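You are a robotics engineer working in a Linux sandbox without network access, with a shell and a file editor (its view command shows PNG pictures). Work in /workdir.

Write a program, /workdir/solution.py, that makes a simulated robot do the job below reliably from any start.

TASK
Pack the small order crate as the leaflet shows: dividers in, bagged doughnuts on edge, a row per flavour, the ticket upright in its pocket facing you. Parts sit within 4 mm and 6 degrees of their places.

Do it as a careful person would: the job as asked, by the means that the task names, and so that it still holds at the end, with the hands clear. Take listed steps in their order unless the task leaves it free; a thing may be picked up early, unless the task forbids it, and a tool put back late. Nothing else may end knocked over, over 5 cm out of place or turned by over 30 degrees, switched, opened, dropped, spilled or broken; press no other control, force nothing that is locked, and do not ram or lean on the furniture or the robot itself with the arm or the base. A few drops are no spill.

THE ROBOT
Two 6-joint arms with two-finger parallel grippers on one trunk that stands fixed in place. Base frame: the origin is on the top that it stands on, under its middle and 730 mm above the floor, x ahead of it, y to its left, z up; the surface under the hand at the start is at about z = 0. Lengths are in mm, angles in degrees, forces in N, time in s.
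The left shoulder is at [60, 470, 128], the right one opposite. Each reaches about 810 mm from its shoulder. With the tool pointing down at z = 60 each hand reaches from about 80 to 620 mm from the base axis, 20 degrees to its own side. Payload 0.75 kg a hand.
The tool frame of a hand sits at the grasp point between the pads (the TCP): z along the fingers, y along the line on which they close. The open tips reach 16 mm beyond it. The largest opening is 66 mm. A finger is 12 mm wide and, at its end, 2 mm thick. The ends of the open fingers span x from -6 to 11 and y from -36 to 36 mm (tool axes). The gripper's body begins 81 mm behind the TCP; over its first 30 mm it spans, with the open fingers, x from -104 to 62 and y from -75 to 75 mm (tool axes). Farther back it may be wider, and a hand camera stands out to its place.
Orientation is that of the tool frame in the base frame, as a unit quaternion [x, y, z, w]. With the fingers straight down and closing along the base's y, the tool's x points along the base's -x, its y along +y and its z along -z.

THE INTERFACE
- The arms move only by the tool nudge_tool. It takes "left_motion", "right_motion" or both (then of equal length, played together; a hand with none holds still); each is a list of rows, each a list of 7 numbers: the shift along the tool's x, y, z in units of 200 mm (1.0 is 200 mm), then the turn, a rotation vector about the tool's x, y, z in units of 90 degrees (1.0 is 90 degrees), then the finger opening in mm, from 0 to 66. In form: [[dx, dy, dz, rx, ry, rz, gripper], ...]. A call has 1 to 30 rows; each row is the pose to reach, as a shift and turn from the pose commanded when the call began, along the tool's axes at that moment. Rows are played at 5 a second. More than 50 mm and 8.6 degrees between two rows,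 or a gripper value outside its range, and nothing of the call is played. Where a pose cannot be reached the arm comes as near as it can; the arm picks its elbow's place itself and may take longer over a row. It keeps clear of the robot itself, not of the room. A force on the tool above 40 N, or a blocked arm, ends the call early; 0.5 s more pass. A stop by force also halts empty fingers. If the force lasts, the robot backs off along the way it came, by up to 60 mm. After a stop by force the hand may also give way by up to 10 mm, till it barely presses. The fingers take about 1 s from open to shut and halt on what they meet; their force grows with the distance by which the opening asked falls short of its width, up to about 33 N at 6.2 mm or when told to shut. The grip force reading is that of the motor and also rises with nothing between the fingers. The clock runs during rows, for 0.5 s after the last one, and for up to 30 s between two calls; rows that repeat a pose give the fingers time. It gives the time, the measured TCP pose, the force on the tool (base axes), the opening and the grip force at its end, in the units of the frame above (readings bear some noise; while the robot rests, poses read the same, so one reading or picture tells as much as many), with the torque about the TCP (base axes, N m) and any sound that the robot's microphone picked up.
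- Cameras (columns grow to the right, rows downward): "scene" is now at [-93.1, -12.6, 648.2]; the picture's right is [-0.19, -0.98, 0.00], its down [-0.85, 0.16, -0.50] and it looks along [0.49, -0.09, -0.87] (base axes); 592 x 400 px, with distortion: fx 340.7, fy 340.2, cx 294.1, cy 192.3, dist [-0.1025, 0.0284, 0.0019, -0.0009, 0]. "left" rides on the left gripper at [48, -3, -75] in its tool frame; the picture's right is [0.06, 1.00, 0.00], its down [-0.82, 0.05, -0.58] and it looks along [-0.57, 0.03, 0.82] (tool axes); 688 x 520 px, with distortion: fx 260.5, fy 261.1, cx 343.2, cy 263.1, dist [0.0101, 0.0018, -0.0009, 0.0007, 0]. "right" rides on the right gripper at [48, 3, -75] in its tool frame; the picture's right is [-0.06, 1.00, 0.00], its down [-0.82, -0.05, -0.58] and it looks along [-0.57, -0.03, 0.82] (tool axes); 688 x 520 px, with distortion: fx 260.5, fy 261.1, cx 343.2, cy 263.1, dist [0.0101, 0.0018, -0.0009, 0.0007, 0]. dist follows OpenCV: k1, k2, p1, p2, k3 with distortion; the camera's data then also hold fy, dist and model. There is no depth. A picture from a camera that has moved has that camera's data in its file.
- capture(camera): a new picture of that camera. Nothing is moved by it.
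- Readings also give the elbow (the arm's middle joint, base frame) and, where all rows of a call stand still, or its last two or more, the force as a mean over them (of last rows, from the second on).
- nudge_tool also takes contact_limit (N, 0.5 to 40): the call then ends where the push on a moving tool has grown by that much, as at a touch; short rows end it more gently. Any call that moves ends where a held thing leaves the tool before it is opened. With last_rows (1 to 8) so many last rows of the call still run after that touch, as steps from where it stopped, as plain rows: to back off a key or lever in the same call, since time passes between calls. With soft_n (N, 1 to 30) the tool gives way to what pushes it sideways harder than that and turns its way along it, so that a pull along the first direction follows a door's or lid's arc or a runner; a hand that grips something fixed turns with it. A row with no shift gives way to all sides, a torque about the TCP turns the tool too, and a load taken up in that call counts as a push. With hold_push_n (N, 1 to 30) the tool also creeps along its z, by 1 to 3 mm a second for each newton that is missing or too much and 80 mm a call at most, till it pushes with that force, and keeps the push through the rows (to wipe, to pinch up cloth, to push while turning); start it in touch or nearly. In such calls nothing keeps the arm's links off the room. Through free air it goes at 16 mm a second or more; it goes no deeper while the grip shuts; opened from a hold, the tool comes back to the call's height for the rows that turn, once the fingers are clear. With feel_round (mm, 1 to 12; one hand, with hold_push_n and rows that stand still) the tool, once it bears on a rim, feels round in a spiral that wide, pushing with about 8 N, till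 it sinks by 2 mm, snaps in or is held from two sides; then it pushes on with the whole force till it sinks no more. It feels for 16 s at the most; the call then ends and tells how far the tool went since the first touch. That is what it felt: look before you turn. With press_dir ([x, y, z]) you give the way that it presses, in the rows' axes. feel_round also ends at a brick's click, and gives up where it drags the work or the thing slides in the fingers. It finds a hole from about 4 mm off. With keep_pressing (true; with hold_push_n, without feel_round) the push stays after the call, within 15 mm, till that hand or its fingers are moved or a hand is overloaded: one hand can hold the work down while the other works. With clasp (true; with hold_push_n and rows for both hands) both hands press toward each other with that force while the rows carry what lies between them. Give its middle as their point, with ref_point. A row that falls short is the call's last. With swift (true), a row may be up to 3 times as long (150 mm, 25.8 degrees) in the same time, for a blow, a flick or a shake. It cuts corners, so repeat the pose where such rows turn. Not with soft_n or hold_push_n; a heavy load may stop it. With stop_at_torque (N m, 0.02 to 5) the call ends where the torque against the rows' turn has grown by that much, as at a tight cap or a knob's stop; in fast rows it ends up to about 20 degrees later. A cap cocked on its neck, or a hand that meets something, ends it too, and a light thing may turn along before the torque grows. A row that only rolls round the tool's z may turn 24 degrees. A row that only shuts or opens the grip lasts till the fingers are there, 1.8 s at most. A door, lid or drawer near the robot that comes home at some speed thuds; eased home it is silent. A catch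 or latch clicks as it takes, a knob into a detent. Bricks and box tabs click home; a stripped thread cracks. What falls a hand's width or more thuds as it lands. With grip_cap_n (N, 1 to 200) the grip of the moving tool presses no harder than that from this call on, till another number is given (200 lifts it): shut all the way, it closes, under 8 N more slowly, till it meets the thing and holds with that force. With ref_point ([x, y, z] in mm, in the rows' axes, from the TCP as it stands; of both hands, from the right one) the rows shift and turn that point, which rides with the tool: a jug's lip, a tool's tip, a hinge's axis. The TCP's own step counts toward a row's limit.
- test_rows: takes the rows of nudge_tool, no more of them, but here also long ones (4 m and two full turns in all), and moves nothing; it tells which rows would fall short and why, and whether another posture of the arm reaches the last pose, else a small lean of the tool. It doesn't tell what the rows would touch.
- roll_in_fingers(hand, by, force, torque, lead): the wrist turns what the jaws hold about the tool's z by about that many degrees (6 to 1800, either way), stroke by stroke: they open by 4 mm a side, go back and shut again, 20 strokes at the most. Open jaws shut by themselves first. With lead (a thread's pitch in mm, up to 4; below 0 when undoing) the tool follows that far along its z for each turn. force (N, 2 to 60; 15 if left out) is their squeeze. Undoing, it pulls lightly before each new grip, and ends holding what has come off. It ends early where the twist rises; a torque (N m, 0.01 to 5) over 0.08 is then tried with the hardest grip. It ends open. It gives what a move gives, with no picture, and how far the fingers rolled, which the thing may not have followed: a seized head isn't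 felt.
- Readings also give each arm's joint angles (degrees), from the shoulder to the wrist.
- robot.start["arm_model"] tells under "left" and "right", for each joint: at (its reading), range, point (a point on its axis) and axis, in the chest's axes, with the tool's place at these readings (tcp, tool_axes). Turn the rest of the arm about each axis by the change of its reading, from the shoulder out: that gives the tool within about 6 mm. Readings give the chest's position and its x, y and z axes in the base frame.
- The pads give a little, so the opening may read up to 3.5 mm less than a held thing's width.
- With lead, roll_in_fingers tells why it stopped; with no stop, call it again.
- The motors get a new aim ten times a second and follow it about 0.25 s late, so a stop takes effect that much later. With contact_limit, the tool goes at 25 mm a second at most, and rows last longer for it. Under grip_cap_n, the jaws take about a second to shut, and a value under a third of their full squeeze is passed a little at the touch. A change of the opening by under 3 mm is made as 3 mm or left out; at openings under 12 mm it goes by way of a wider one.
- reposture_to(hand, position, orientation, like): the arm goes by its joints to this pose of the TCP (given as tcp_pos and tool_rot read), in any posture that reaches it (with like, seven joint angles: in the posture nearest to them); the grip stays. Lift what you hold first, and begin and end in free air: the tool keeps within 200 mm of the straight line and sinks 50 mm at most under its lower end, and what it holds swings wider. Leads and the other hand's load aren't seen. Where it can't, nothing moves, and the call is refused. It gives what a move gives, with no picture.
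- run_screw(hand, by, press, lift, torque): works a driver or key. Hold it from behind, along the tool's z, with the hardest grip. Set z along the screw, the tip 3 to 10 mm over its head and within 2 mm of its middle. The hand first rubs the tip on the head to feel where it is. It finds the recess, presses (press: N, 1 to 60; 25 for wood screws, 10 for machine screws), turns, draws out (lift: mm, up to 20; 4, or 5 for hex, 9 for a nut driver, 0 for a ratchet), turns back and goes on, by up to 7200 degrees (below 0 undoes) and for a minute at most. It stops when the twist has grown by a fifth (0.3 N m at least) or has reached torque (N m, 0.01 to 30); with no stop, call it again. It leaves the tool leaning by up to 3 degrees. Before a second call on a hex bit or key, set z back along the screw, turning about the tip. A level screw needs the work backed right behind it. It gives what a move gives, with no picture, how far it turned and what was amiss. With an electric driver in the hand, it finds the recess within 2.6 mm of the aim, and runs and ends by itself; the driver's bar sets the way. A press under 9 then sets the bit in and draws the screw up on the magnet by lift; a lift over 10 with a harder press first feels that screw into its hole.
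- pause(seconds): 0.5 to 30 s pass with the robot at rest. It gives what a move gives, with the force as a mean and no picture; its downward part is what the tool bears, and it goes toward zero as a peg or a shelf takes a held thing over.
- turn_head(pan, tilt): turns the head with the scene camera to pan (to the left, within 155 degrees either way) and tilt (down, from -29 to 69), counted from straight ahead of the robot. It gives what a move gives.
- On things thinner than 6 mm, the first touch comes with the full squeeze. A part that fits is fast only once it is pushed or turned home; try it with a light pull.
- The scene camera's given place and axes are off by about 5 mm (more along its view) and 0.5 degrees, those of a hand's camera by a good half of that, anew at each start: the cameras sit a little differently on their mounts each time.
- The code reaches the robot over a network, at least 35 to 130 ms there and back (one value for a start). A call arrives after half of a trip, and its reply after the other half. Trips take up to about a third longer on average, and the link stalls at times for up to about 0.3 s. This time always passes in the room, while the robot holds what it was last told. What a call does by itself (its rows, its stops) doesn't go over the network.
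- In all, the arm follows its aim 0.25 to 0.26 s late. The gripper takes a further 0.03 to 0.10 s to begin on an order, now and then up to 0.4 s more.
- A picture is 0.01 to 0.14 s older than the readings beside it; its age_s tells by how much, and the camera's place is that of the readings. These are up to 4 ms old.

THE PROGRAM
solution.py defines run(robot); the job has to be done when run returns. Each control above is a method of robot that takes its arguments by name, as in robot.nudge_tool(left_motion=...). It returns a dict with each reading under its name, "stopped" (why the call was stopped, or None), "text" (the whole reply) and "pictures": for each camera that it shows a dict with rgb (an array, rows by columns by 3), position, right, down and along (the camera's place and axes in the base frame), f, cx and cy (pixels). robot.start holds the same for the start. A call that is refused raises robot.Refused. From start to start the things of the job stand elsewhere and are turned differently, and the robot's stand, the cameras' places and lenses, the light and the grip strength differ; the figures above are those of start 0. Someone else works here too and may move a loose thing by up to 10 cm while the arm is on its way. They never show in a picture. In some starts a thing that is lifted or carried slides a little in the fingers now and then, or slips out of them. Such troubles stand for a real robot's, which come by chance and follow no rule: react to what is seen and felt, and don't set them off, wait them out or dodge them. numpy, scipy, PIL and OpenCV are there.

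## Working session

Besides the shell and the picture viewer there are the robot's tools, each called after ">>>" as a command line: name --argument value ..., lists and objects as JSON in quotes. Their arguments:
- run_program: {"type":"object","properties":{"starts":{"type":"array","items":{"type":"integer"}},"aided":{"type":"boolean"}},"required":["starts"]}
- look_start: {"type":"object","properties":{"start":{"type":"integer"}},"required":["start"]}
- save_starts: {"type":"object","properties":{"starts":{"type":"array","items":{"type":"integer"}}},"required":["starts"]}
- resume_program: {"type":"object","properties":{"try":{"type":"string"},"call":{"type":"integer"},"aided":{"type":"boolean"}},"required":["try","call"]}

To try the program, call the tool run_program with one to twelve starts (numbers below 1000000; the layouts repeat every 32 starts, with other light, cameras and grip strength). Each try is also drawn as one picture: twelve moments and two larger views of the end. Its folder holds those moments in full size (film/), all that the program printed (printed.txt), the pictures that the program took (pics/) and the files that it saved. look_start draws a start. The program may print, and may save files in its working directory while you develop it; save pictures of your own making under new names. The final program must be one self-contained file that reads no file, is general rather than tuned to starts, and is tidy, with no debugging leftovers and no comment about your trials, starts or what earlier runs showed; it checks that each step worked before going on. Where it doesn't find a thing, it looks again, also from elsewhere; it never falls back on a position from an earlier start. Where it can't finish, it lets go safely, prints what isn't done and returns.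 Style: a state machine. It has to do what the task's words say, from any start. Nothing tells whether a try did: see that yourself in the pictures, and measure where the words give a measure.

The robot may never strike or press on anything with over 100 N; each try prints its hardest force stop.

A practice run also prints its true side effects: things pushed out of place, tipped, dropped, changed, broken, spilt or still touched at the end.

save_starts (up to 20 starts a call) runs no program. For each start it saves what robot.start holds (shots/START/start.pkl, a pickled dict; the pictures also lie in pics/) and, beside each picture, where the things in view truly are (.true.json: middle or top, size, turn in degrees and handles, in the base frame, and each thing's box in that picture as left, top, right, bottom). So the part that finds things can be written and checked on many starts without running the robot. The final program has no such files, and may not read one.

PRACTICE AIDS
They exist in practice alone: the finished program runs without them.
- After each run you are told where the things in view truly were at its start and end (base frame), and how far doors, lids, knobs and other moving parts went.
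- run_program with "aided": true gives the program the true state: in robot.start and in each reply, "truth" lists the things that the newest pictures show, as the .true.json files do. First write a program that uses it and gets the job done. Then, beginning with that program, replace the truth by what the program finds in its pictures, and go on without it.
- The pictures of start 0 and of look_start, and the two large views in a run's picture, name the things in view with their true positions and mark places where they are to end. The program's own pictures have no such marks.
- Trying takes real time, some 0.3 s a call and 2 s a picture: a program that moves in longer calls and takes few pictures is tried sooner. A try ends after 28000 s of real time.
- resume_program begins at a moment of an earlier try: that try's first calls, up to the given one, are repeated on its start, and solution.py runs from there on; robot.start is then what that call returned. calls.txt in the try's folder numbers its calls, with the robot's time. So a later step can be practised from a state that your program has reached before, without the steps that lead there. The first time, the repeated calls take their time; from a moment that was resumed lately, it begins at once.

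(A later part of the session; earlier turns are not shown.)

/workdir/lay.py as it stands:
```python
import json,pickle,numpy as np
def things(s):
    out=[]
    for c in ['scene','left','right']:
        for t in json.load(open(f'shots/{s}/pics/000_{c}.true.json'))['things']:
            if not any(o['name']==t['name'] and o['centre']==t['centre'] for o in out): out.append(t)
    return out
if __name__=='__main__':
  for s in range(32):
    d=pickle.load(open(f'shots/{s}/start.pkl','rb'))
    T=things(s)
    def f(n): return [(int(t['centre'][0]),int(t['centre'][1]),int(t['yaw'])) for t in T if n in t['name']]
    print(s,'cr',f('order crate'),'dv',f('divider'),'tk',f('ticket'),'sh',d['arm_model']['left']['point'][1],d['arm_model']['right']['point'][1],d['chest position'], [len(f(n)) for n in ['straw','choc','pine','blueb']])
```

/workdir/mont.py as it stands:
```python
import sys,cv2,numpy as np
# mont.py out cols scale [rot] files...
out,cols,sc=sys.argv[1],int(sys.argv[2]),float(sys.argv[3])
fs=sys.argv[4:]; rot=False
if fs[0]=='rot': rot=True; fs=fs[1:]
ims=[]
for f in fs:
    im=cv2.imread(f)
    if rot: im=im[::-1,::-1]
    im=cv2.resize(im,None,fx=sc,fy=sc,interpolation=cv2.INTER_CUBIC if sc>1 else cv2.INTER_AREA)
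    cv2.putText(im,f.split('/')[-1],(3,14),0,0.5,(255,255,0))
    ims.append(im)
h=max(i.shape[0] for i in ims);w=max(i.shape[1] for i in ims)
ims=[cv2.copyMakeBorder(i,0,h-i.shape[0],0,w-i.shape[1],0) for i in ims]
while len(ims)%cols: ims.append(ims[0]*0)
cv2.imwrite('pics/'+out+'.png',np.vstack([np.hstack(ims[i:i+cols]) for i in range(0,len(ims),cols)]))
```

View /workdir/pics/a.png

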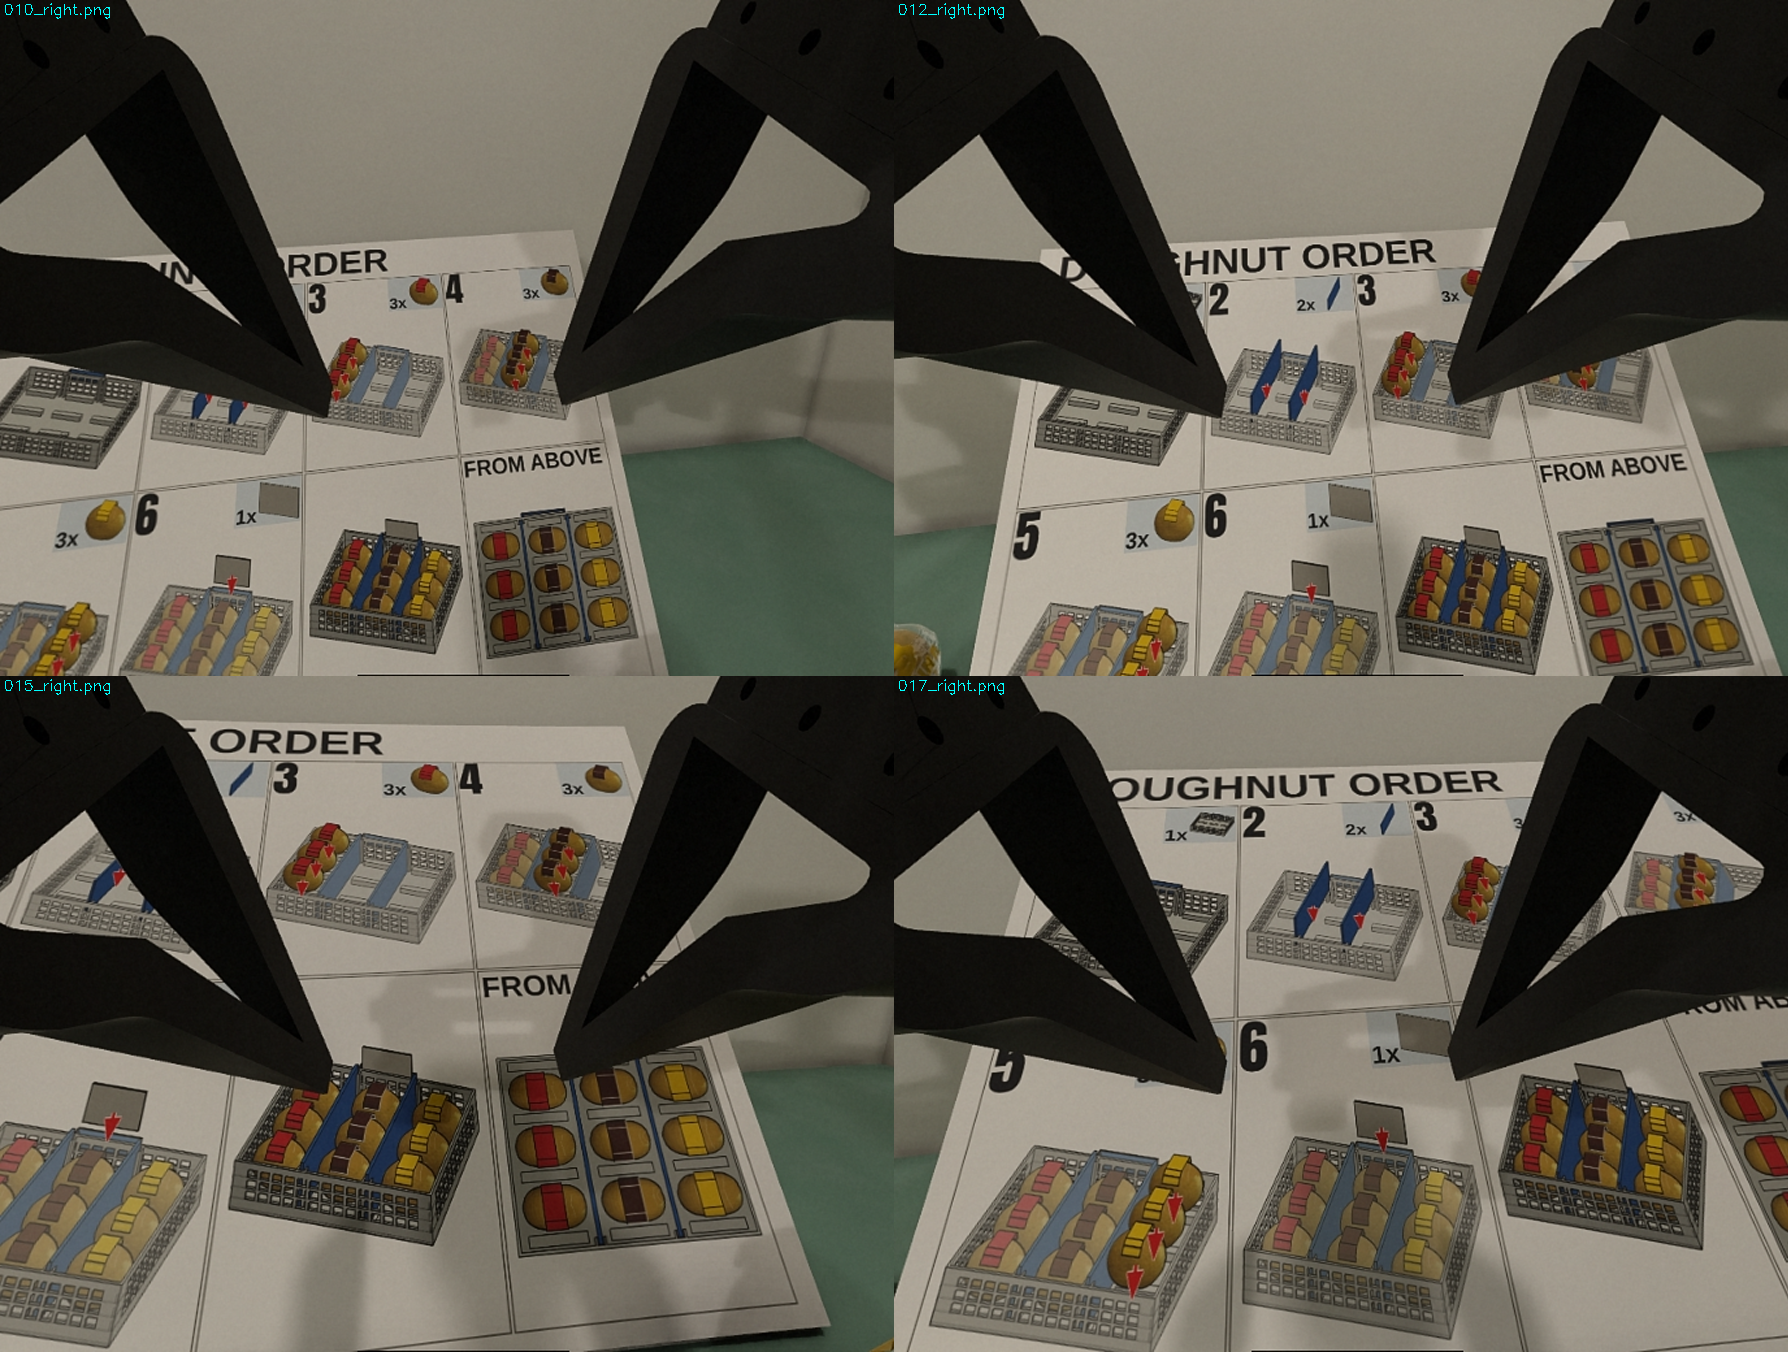

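View /workdir/pics/b.png

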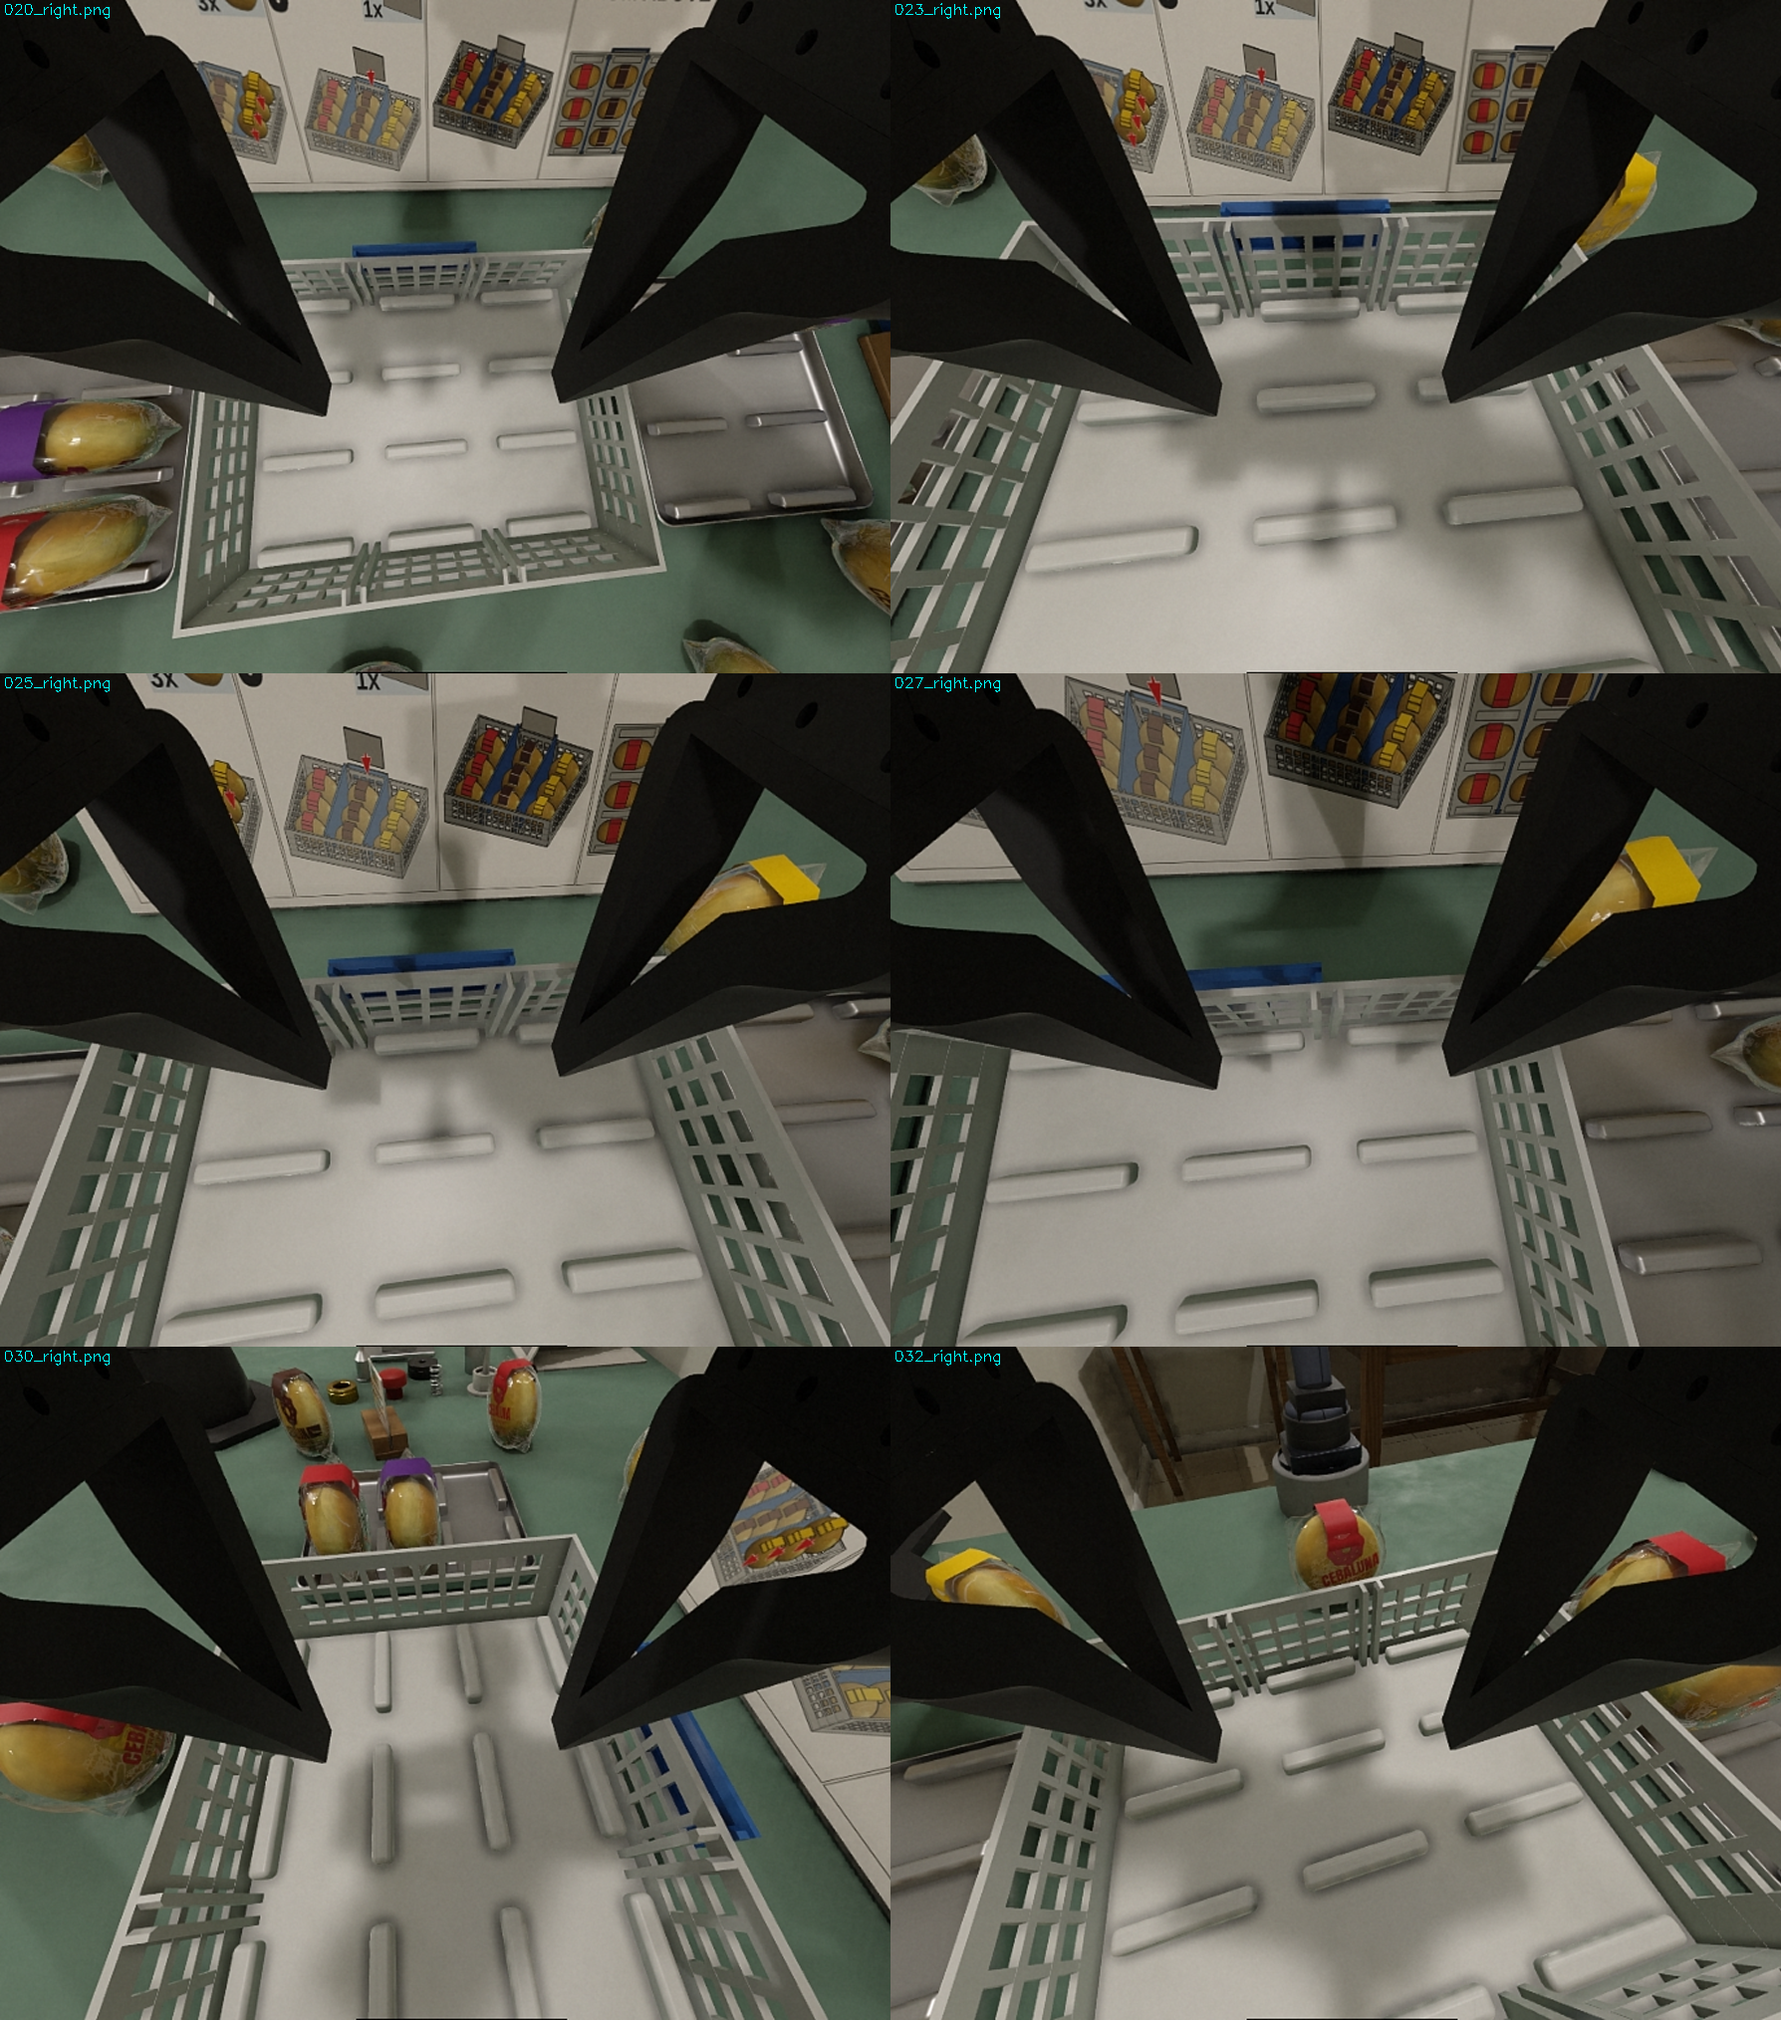

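View /workdir/pics/c.png

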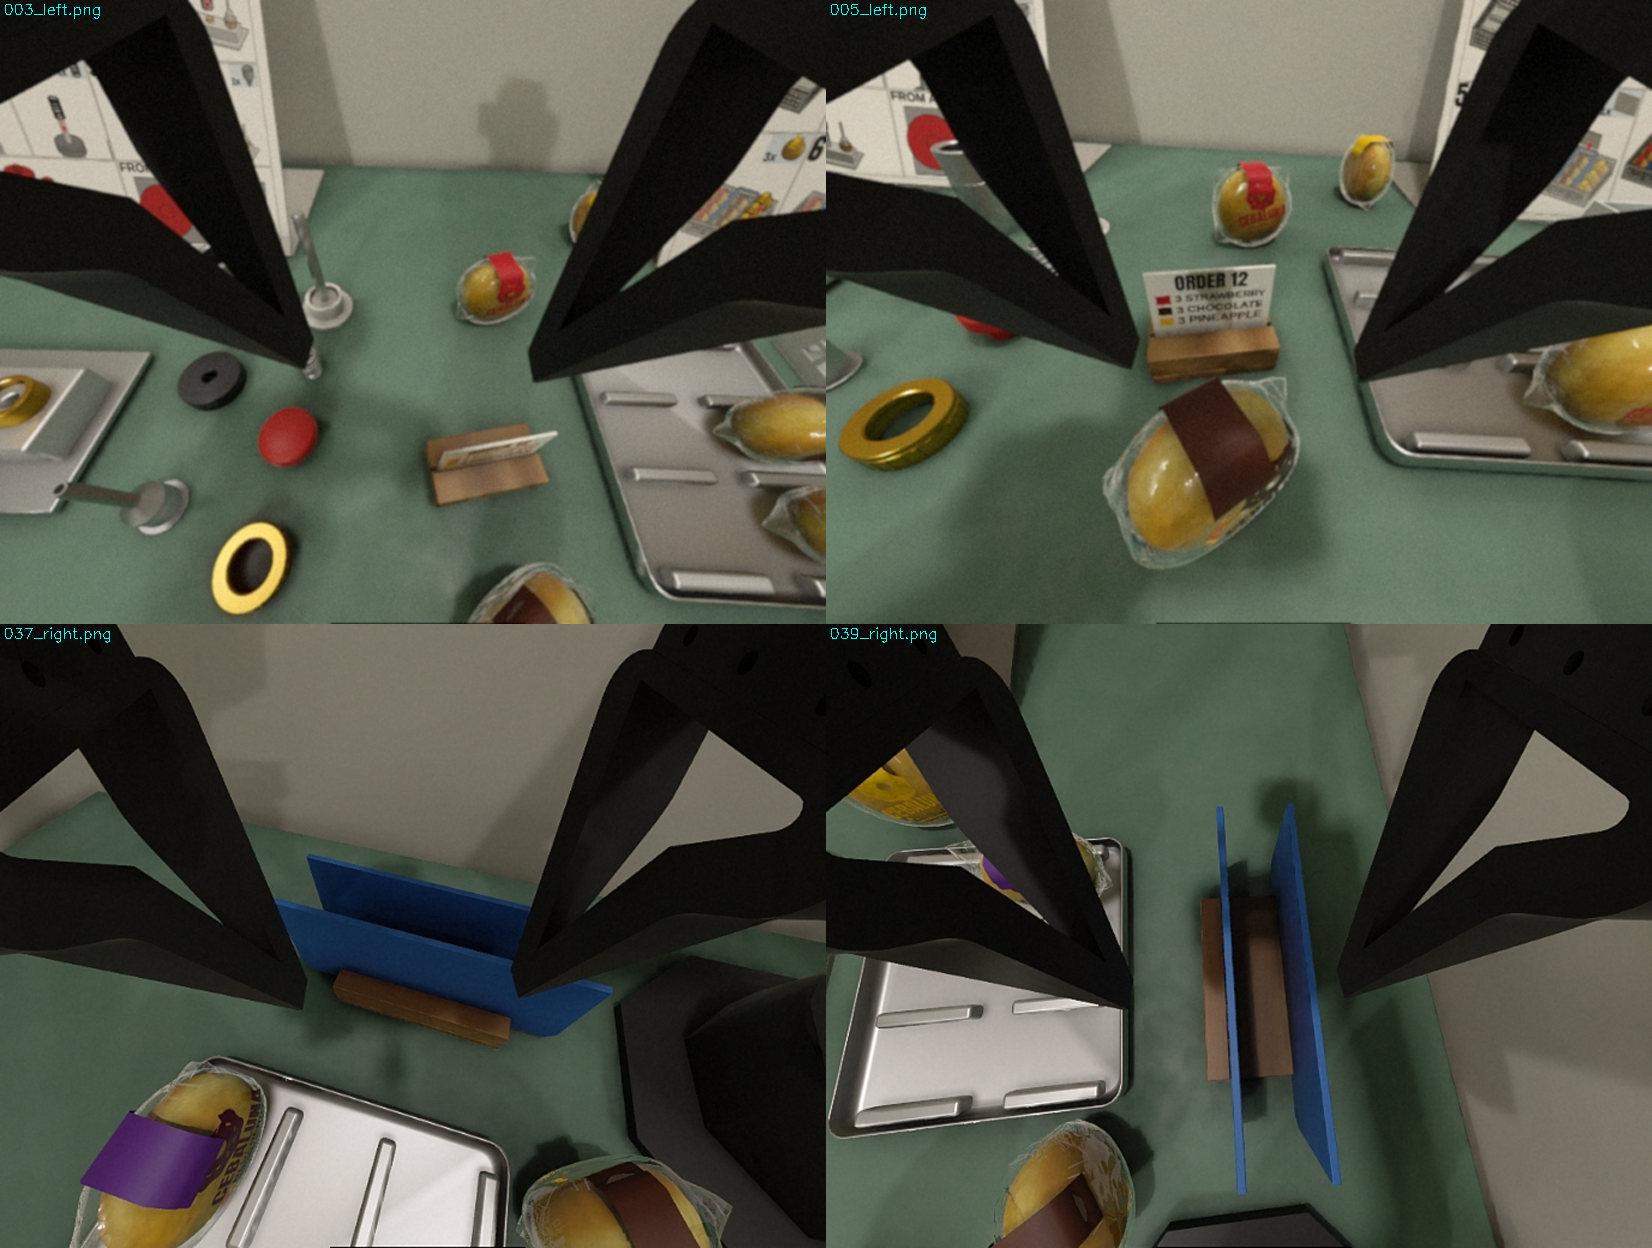

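```bash
cd /workdir
cat > devlib.py <<'E'
import numpy as np, os, sys, pickle
from scipy.spatial.transform import Rotation as Rot
def down(yaw=0,pitch=0,roll=0):
    return Rot.from_euler('z',yaw,degrees=True)*Rot.from_euler('y',-pitch,degrees=True)*Rot.from_euler('x',roll,degrees=True)*Rot.from_matrix(np.diag([-1.,1,-1]))
LOG=[]
def save(): pickle.dump(LOG,open('log.pkl','wb'))
class Arm:
    def __init__(s,robot,side):
        s.r=robot;s.side=side
        s.p=np.array(robot.start[side+'_tcp_pos']);s.R=Rot.from_quat(robot.start[side+'_tool_rot']);s.g=66;s.last=robot.start
    def rows(s,p,R,g,step=40):
        d=s.R.inv().apply(np.array(p)-s.p); w=(s.R.inv()*R).as_rotvec(degrees=True)
        n=int(max(np.linalg.norm(d)/step,np.linalg.norm(w)/7))+1
        return [[*(d*k/n/200),*(w*k/n/90),g] for k in range(1,n+1)]
    def go(s,p,R=None,g=None,step=40,hold=0,quiet=False,**kw):
        g=s.g if g is None else g; R=s.R if R is None else R
        rows=s.rows(p,R,g,step); rows+=[rows[-1]]*hold
        r=s.r.nudge_tool(**{s.side+'_motion':rows},**kw)
        s.p=np.array(p,float);s.R=R;s.g=g;s.last=r
        e=(Rot.from_quat(r[s.side+'_tool_rot'])*R.inv()).as_rotvec(degrees=True)
        LOG.append(('go',s.side,s.p,R.as_quat(),g,{k:v for k,v in r.items() if k!='pictures'}))
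        if not quiet: print(s.side,np.round(p,1),'t',r['time_s'],'err',np.round(np.array(r[s.side+'_tcp_pos'])-p,1),np.round(e,1),r[s.side+'_joint angles'],r[s.side+'_ft_force'],r[s.side+'_grip_width'],r[s.side+'_gripper_force'],r['stopped'])
        return r
    def cap(s,cam=None):
        r=s.r.capture(camera=cam or s.side)
        LOG.append(('cap',cam or s.side,r,{k:v for k,v in s.last.items() if k!='pictures'}))
        return r
E
cat > solution.py <<'E'
import sys; sys.path.insert(0,'/workdir')
from devlib import *
def run(robot):
    LOG.append(('start',robot.start))
    L=Arm(robot,'left');R=Arm(robot,'right')
    L.go([330,400,220],down(-90)); L.go([380,357,160],down(-170,-5)); L.cap()
    L.go([300,420,250],down(-90))
    R.go([400,-70,220],down(0,0))
    for p,yaw,pit in [([420,-70,110],0,-25),([430,-70,100],-90,-20),([430,-110,100],-90,-30),([440,-80,110],-170,-10),([430,-100,110],-120,-20),([330,-110,150],-90,-30),([260,-100,110],-90,-30),([250,-100,110],0,-30),([330,-70,230],0,-30),([330,-120,200],90,-25),([200,-150,130],20,10)]:
        R.go(p,down(yaw,pit)); R.cap()
    R.go([330,-110,150],down(0,0))
    # friction: small steps along each axis
    for ax in range(3):
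        for d in [2]*10+[-2]*20+[2]*10:
            p=R.p.copy();p[ax]+=d;R.go(p,quiet=True)
    for k in range(3):
        r=robot.pause(seconds=2); print(r['right_tcp_pos'])
    for g in [40,20,4,0]:
        R.go(R.p,g=g,hold=3);R.cap()
    # view the right gripper with the left camera
    R.go([330,-60,200],down(0,0),g=41)
    L.go([330,150,200],down(-90,20));L.cap()
    R.go([330,-60,200],down(90,0),g=41);L.cap();L.cap('scene')
    save()
E
```

```text
(no output)
```

>>> run_program --starts '[2]' --aided true

```text
start 2: the program ran to its end; ended at 155 s after 165 calls; force stops 0; side effects: none; picture: runs/005_start2/film.png
truly, at the start (base frame, mm): small order crate middle [332.0, -70.0, 37.0], turned -90.0 degrees; sealed strawberry doughnut middle [271.0, 135.0, 40.0], turned -90.0 degrees; sealed strawberry doughnut middle [449.0, 333.0, 36.0], turned -73.0 degrees; sealed strawberry doughnut middle [158.0, -27.0, 36.0], turned 91.0 degrees; sealed chocolate doughnut middle [217.0, 349.0, 36.0], turned -54.0 degrees; sealed chocolate doughnut middle [143.0, 179.0, 36.0], turned -136.0 degrees; sealed chocolate doughnut middle [195.0, -384.0, 36.0], turned -150.0 degrees; sealed pineapple doughnut middle [563.0, 194.0, 36.0], turned 13.0 degrees; sealed pineapple doughnut middle [139.0, -264.0, 36.0], turned 44.0 degrees; sealed pineapple doughnut middle [466.0, -257.0, 36.0], turned -78.0 degrees; crate divider middle [302.0, -476.0, 46.0], turned -91.0 degrees; crate divider middle [301.0, -516.0, 46.0], turned -91.0 degrees; order ticket middle [302.0, 357.0, 39.0], turned -79.0 degrees; sealed blueberry doughnut middle [328.0, 135.0, 40.0], turned -90.0 degrees; sealed blueberry doughnut middle [385.0, -359.0, 40.0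], turned -90.0 degrees; ribbed steel tray middle [328.0, 177.0, 8.0], turned -90.0 degrees
truly, at the end (base frame, mm): small order crate middle [332.0, -70.0, 37.0], turned -90.0 degrees; sealed strawberry doughnut middle [271.0, 135.0, 40.0], turned -90.0 degrees; sealed strawberry doughnut middle [449.0, 333.0, 36.0], turned -73.0 degrees; sealed strawberry doughnut middle [158.0, -27.0, 36.0], turned 91.0 degrees; sealed chocolate doughnut middle [217.0, 349.0, 36.0], turned -54.0 degrees; sealed chocolate doughnut middle [143.0, 179.0, 36.0], turned -136.0 degrees; sealed chocolate doughnut middle [195.0, -384.0, 36.0], turned -150.0 degrees; sealed pineapple doughnut middle [563.0, 194.0, 36.0], turned 13.0 degrees; sealed pineapple doughnut middle [139.0, -264.0, 36.0], turned 44.0 degrees; sealed pineapple doughnut middle [466.0, -257.0, 36.0], turned -78.0 degrees; crate divider middle [302.0, -476.0, 46.0], turned -91.0 degrees; crate divider middle [301.0, -516.0, 46.0], turned -91.0 degrees; order ticket middle [302.0, 357.0, 39.0], turned -79.0 degrees; sealed blueberry doughnut middle [328.0, 135.0, 40.0], turned -90.0 degrees; ribbed steel tray middle [328.0, 177.0, 8.0], turned -90.0 degrees; ribbed steel tray middle [328.0, -317.0, 8.0], turned -90.0 degrees
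 48.7, 115.1] [3.4, 3.0, 0.0] 66.0 0.1 None
right [440 -80 110] t 18.9 err [-14.8 -22.   54.7] [  4.3 -18.7  42. ] [46.3, 14.1, 0.0, 88.3, -3.6, 49.4, 175.0] [-3.4, -3.0, -0.8] 66.0 0.0 None
right [ 430 -100  110] t 21.2 err [  0.5 -21.7  45.3] [  3.9 -18.2  41.9] [36.6, 14.0, 0.0, 91.3, 22.6, 50.3, 100.4] [-2.3, -1.4, -0.2] 66.0 0.1 None
right [ 330 -110  150] t 22.9 err [ 30.7 -87.    9. ] [  4.  -18.   41.5] [27.6, 3.8, 0.0, 104.7, 34.2, 65.9, 58.1] [3.6, 1.9, 0.3] 66.0 0.1 None
right [ 260 -100  110] t 24.2 err [  54.3 -127.1   -8.1] [  4.4 -17.7  42.3] [26.4, -0.7, 0.0, 122.6, 38.8, 56.5, 47.5] [3.2, 1.6, -0.2] 66.0 0.0 None
right [ 250 -100  110] t 27.5 err [  57.1 -137.7   -6.3] [  4.5 -19.2  41. ] [44.3, 8.1, 0.0, 104.8, -1.9, 78.2, 4.0] [-2.4, -2.7, -1.5] 66.0 0.1 None
right [330 -70 230] t 29.0 err [ -19.8 -118.6    8.3] [  4.3 -19.3  41.6] [49.1, 11.1, 0.0, 74.4, -1.4, 105.7, 7.4] [-2.7, -2.4, -1.9] 66.0 0.0 None
right [ 330 -120  200] t 32.3 err [ 22.2 -92.5   8.1] [  3.7 -18.   41.5] [56.9, -1.5, 0.0, 101.7, -33.2, 73.2, -63.0] [1.7, 3.8, 0.7] 66.0 0.0 None
right [ 200 -150  130] t 35.9 err [ 100.9 -157.9  -24.2] [  4.3 -18.6  42. ] [29.0, -23.2, 0.0, 142.1, 12.5, 34.7, -42.8] [2.1, 1.8, -0.2] 66.0 0.0 None
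right [ 330 -110  150] t 37.4 err [ 26.  -93.1  15.2] [  4.4 -19.2  41.7] [43.7, -3.0, 0.0, 107.9, -3.9, 56.2, 3.1] [-1.8, -1.5, -1.0] 66.0 0.0 None
[358.8, -200.3, 156.0]
[358.8, -200.2, 156.7]
[358.9, -200.0, 157.6]
right [ 330. -110.  150.] t 143.7 err [ 28.9 -90.    7.9] [  3.6 -17.7  41.8] [43.8, -1.0, 0.0, 106.6, -4.0, 57.1, 3.2] [2.2, 1.8, -0.2] 40.0 0.2 None
right [ 330. -110.  150.] t 145.4 err [ 28.9 -90.    8.2] [  3.6 -17.8  41.8] [43.8, -1.1, 0.0, 106.7, -4.0, 57.1, 3.2] [1.8, 1.5, -1.0] 20.0 0.2 None
right [ 330. -110.  150.] t 147.1 err [ 29.2 -89.8   8.5] [  3.8 -18.   41.8] [43.7, -1.1, 0.0, 106.7, -4.0, 56.9, 3.2] [1.8, 1.6, 0.9] 4.0 0.1 None
right [ 330. -110.  150.] t 148.8 err [ 28.1 -90.4   8.9] [  3.8 -17.7  41.8] [43.7, -1.2, 0.0, 106.6, -3.8, 57.3, 3.1] [1.0, -0.3, -1.2] 0.0 25.6 None
right [330 -60 200] t 149.9 err [ -17.9 -113.9   -0.3] [  3.6 -17.7  41.8] [52.6, -4.7, 0.0, 102.7, -6.5, 65.6, 12.3] [0.3, 0.8, -1.4] 40.6 0.0 None
left [330 150 200] t 151.9 err [-5.1  5.6  2.8] [-0.1 -0.3 -0. ] [42.9, 0.7, 0.0, 96.4, 15.5, 69.5, -50.9] [-1.7, 2.2, -0.9] 66.0 0.1 None
right [330 -60 200] t 155.2 err [ -18.2 -112.6    4.7] [  3.6 -18.   41.5] [53.0, -4.9, 0.0, 102.1, -7.0, 66.0, -76.9] [0.1, -0.2, -1.8] 40.6 0.0 None
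```

```bash
cd /workdir; cat > kin.py <<'E'
import numpy as np
from scipy.spatial.transform import Rotation as Rot
UP=np.array([59.55,0,300.]);FORE=300.;HAND=199.7
LO=np.array([-175,-104,2,-175,-105,-175.]);HI=np.array([175,70,178,175,126,175.])
def Rz(a): c,s=np.cos(np.radians(a)),np.sin(np.radians(a)); return np.array([[c,-s,0],[s,c,0],[0,0,1]])
def Ry(a): c,s=np.cos(np.radians(a)),np.sin(np.radians(a)); return np.array([[c,0,s],[0,1,0],[-s,0,c]])
def Rx(a): c,s=np.cos(np.radians(a)),np.sin(np.radians(a)); return np.array([[1,0,0],[0,c,-s],[0,s,c]])
def SH(side): return np.array([60,470. if side=='left' else -470.,128])
def q6(side,a):
    s=-1 if side=='left' else 1
    return np.array([s*a[0],a[1],a[3],s*a[4],a[5],s*a[6]])
def fk(side,q,full=False):
    R1=Rz(q[0]);R2=R1@Ry(q[1]);e=SH(side)+R2@UP
    R3=R2@Ry(q[2]);w=e+R3[:,2]*FORE
    R4=R3@Rz(q[3]);R5=R4@Ry(q[4]);R6=R5@Rz(q[5])
    p=w+R6[:,2]*HAND
    if full: return p,R6,[SH(side),SH(side),e,w,w,w],[R1[:,2],R1[:,1],R1[:,1],R3[:,2],R4[:,1],R6[:,2]]
    return p,R6
def ik(side,p,R):
    w=np.array(p)-R[:,2]*HAND-SH(side)
    q1=np.degrees(np.arctan2(w[1],w[0]));r=np.hypot(w[0],w[1]);d=np.linalg.norm(w);U=np.linalg.norm(UP)
    c=(d*d-U*U-FORE**2)/(2*U*FORE)
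    if abs(c)>1: return None
    b=np.arccos(c);off=np.degrees(np.arctan2(UP[0],UP[2]))
    q2=np.degrees(np.arctan2(r,w[2])-np.arctan2(FORE*np.sin(b),U+FORE*np.cos(b)))-off
    q3=np.degrees(b)+off
    M=(Rz(q1)@Ry(q2+q3)).T@R
    q5=np.degrees(np.arccos(np.clip(M[2,2],-1,1)));q4=np.degrees(np.arctan2(M[1,2],M[0,2]));q6_=np.degrees(np.arctan2(M[2,1],-M[2,0]))
    return np.array([q1,q2,q3,q4,q5,q6_])
if __name__=='__main__':
    import pickle
    L=pickle.load(open('runs/005_start2/log.pkl','rb'))
    E=[]
    for e in L:
        if e[0]=='go':
            s=e[1];r=e[5];q=q6(s,r[s+'_joint angles']);p,R=fk(s,q)
            Rm=Rot.from_quat(r[s+'_tool_rot']).as_matrix()
            E.append([*(p-r[s+'_tcp_pos']),*Rot.from_matrix(R@Rm.T).as_rotvec(degrees=True),*(ik(s,r[s+'_tcp_pos'],Rm)-q)])
    E=np.array(E);np.set_printoptions(precision=2,suppress=True,linewidth=200);print(E.mean(0),E.std(0),abs(E).max(0),sep='\n')
    for e in L:
        if e[0]=='go' and 'short' in e[5]['text']: print(e[5].keys(),e[5]['text'][-700:]);break
E
python3 kin.py; ls runs/005_start2/pics/*.png | xargs -n1 basename | tr '\n' ' '
```

```text
[-0.03 -0.08 -0.04 -0.05  0.02  0.03  0.   -0.01  0.01  0.01 -0.05  0.04]
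[0.22 0.21 0.29 0.06 0.06 0.06 0.04 0.08 0.15 0.07 0.11 0.09]
[0.58 0.68 0.84 0.16 0.19 0.16 0.11 0.83 1.62 0.17 0.86 0.27]
dict_keys(['stopped', 'text', 'time_s', 'left_tcp_pos', 'left_tool_rot', 'left_ft_force', 'left_ft_torque', 'left_grip_width', 'left_gripper_force', 'left_joint angles', 'left_elbow', 'right_tcp_pos', 'right_tool_rot', 'right_ft_force', 'right_ft_torque', 'right_grip_width', 'right_gripper_force', 'right_joint angles', 'right_elbow', 'right hand out of reach, approached as far as the arm can', "right joints allow a turn about the tool's z of", 'chest position', 'chest axes', 'head pan, tilt', 'truth']) 0.6, -21.0, 0.0, 108.3, 0.9, 93.3, -80.1]
left_elbow: [8.9, 479.9, 429.0]
right_tcp_pos: [407.0, -69.9, 167.2]
right_tool_rot: [-0.002, 0.995, -0.002, -0.105]
right_ft_force: [-3.2, -1.7, -0.2]
right_ft_torque: [0.04, -0.08, -0.01]
right_grip_width: 66.0
right_gripper_force: 0.1
right_joint angles: [45.9, 53.8, 0.0, 15.6, 9.6, 118.8, 49.6]
right_elbow: [253.1, -271.0, 257.1]
right hand out of reach, approached as far as the arm can: row 3 (row 3: the arm is stretched; short by 28.0 mm and 6.0 degrees)
right joints allow a turn about the tool's z of: [120.0, -220.0]
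chest position: [-0.1, -0.1, 128.0]
chest axes: [[1.0, 0.0, 0.0], [0.0, 1.0, 0.0], [0.0, 0.0, 1.0]]
head pan, tilt: [-6.5, 58.6]
000_left.png 000_right.png 000_scene.png 004_left.png 009_right.png 011_right.png 013_right.png 016_right.png 018_right.png 020_right.png 023_right.png 025_right.png 027_right.png 030_right.png 032_right.png 176_right.png 178_right.png 181_right.png 183_right.png 186_left.png 189_left.png 190_scene.png 
```

```bash
cd /workdir; P=runs/005_start2/pics; python3 mont.py a 3 0.9 rot $P/004_left.png $P/009_right.png $P/011_right.png $P/013_right.png $P/016_right.png $P/018_right.png $P/176_right.png $P/181_right.png $P/183_right.png $P/186_left.png $P/189_left.png $P/190_scene.png
```

```text
(no output)
```

View /workdir/pics/a.png

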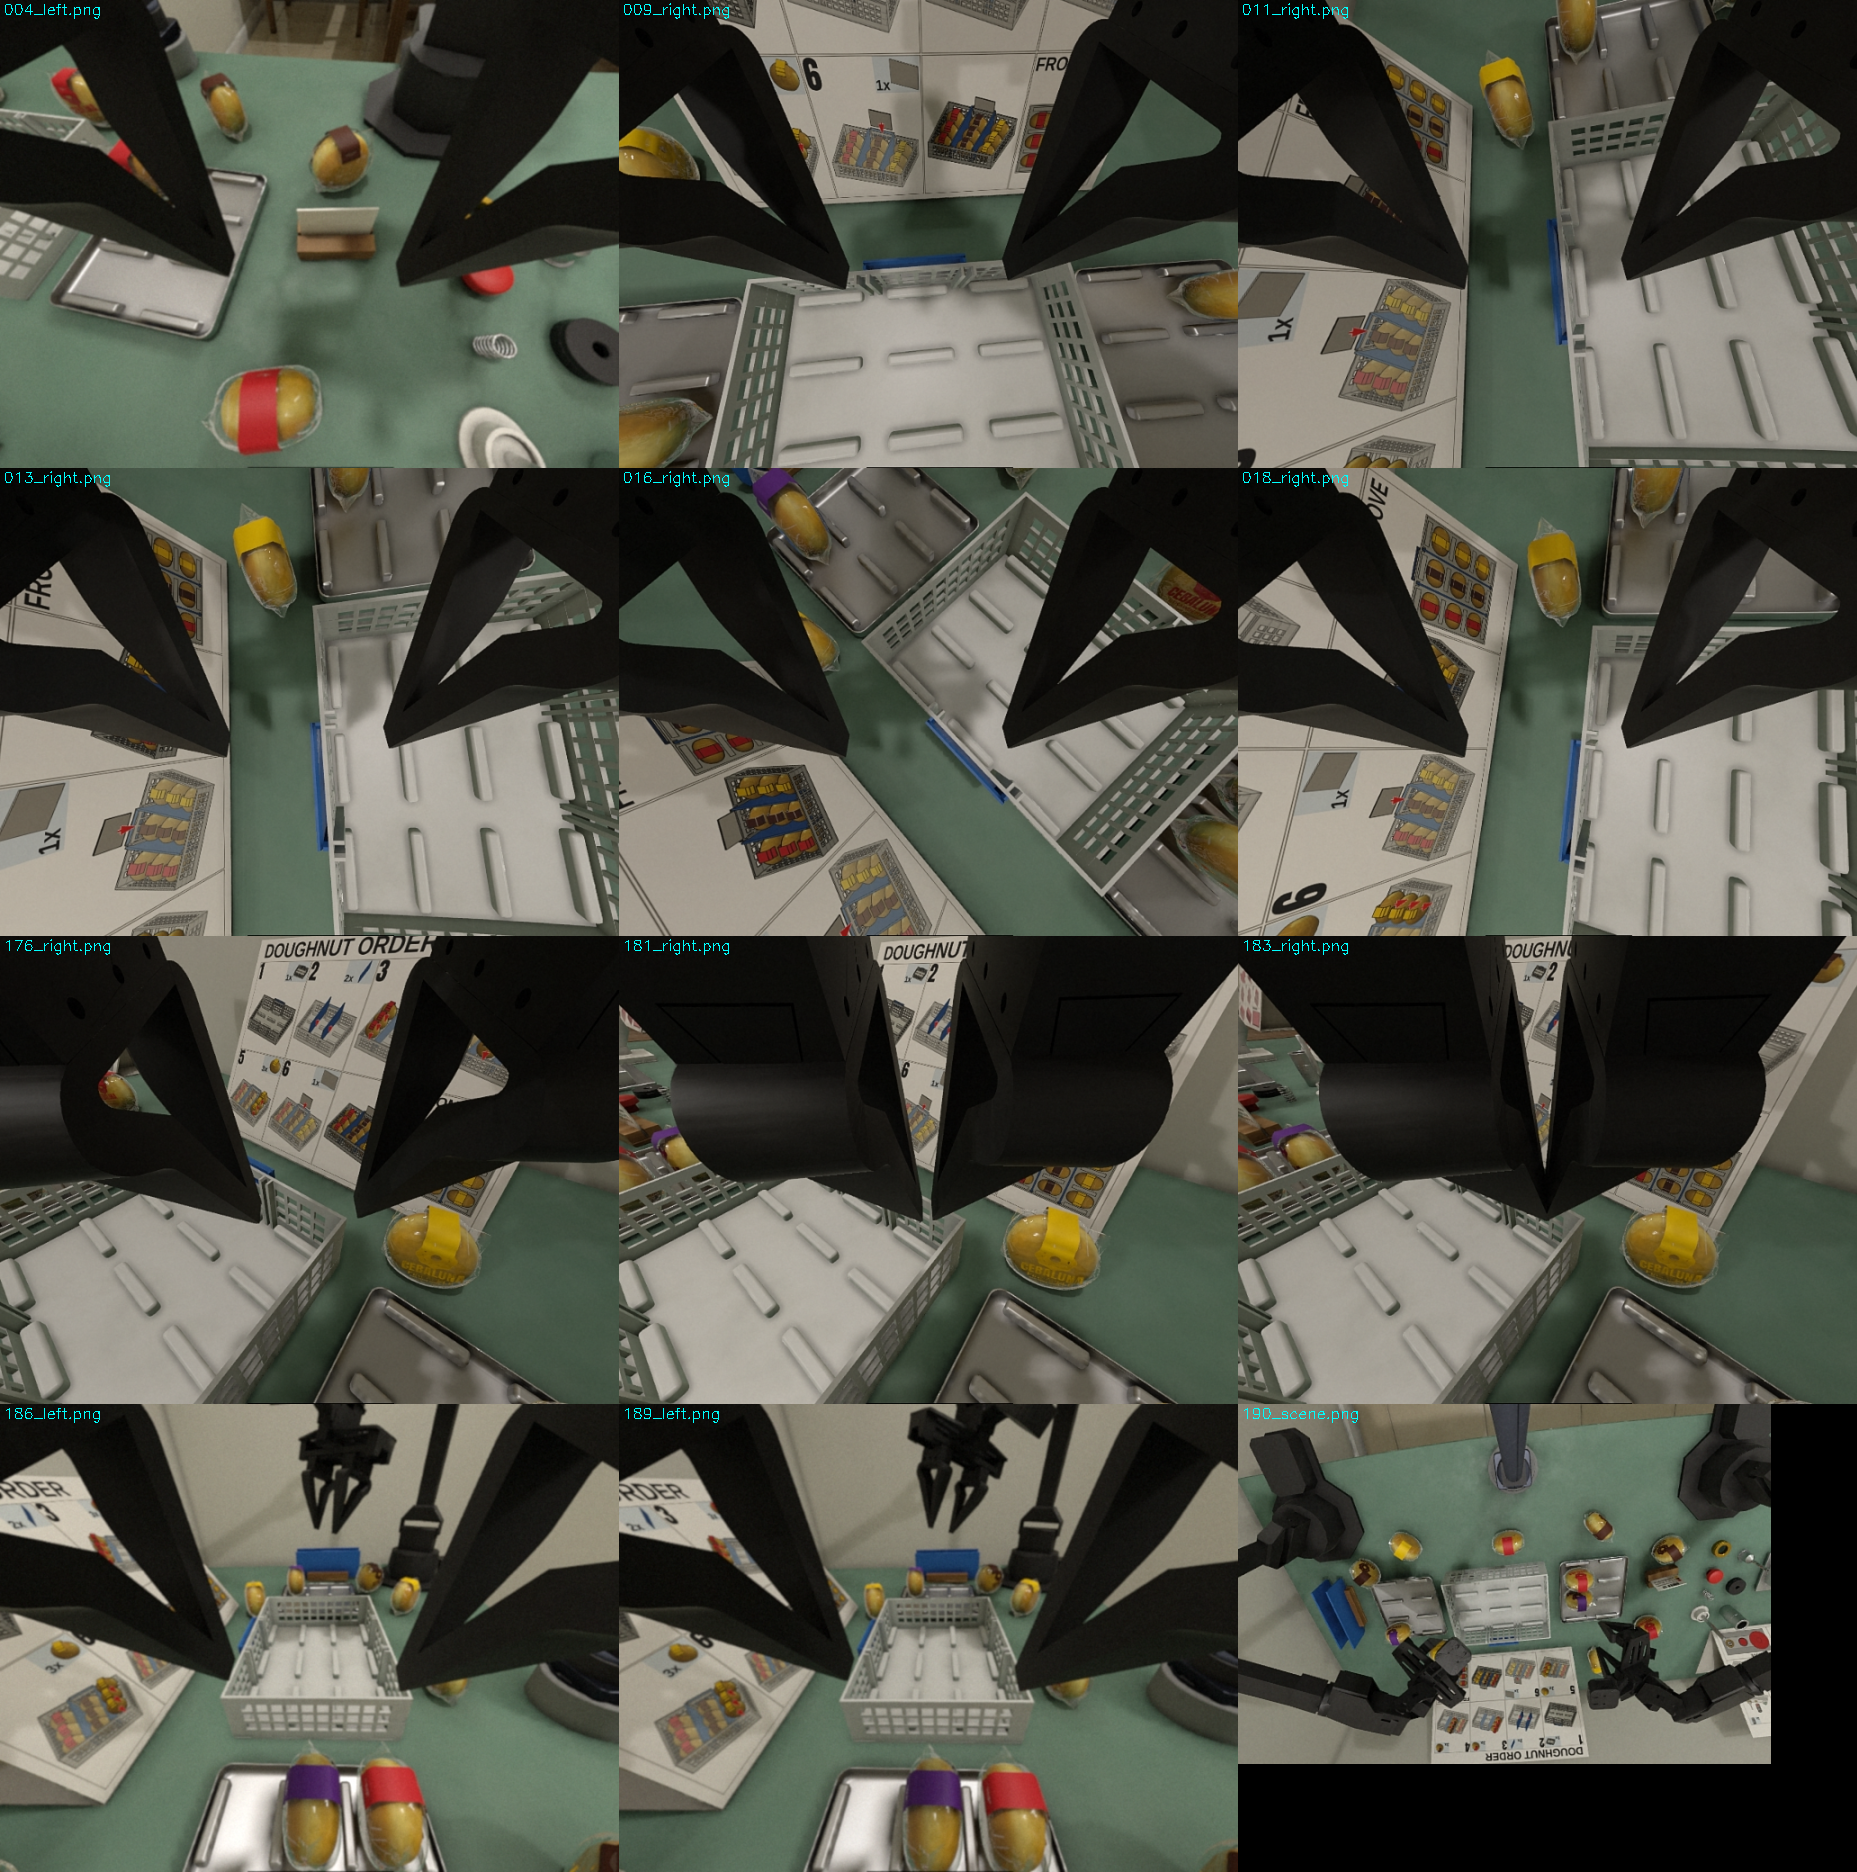

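```bash
cd /workdir; cat > topv.py <<'E'
import pickle,cv2,numpy as np,sys
def proj(cam,P):
    d=np.asarray(P,float)-cam['position'];z=d@cam['along'];x=d@cam['right']/z;y=d@cam['down']/z
    k1,k2,p1,p2,k3=cam['dist'];r=x*x+y*y;f=1+r*(k1+r*(k2+r*k3))
    return np.stack([cam['f']*(x*f+2*p1*x*y+p2*(r+2*x*x))+cam['cx'],cam['fy']*(y*f+p1*(r+2*y*y)+2*p2*x*y)+cam['cy']],-1)
def top(cam,z=0,res=3):
    xs=np.arange(720,-80,-res);ys=np.arange(650,-850,-res)
    X,Y=np.meshgrid(xs,ys,indexing='ij');uv=proj(cam,np.stack([X,Y,X*0+z],-1)).astype(np.float32)
    return cv2.remap(cam['rgb'][...,::-1].copy(),uv[...,0],uv[...,1],cv2.INTER_LINEAR)
if __name__=='__main__':
    ims=[]
    for s in map(int,sys.argv[1:]):
        im=top(pickle.load(open(f'shots/{s}/start.pkl','rb'))['pictures']['scene'],10,2.6);cv2.putText(im,str(s),(5,20),0,0.7,(0,255,255),2);ims.append(im)
    while len(ims)%3: ims.append(ims[0]*0)
    cv2.imwrite('pics/a.png',np.vstack([np.hstack(ims[i:i+3]) for i in range(0,len(ims),3)]))
E
python3 topv.py 0 1 3 4 5 9 10 14 17 18 20 21 23 24 27 31 28 30
```

```text
(no output)
```

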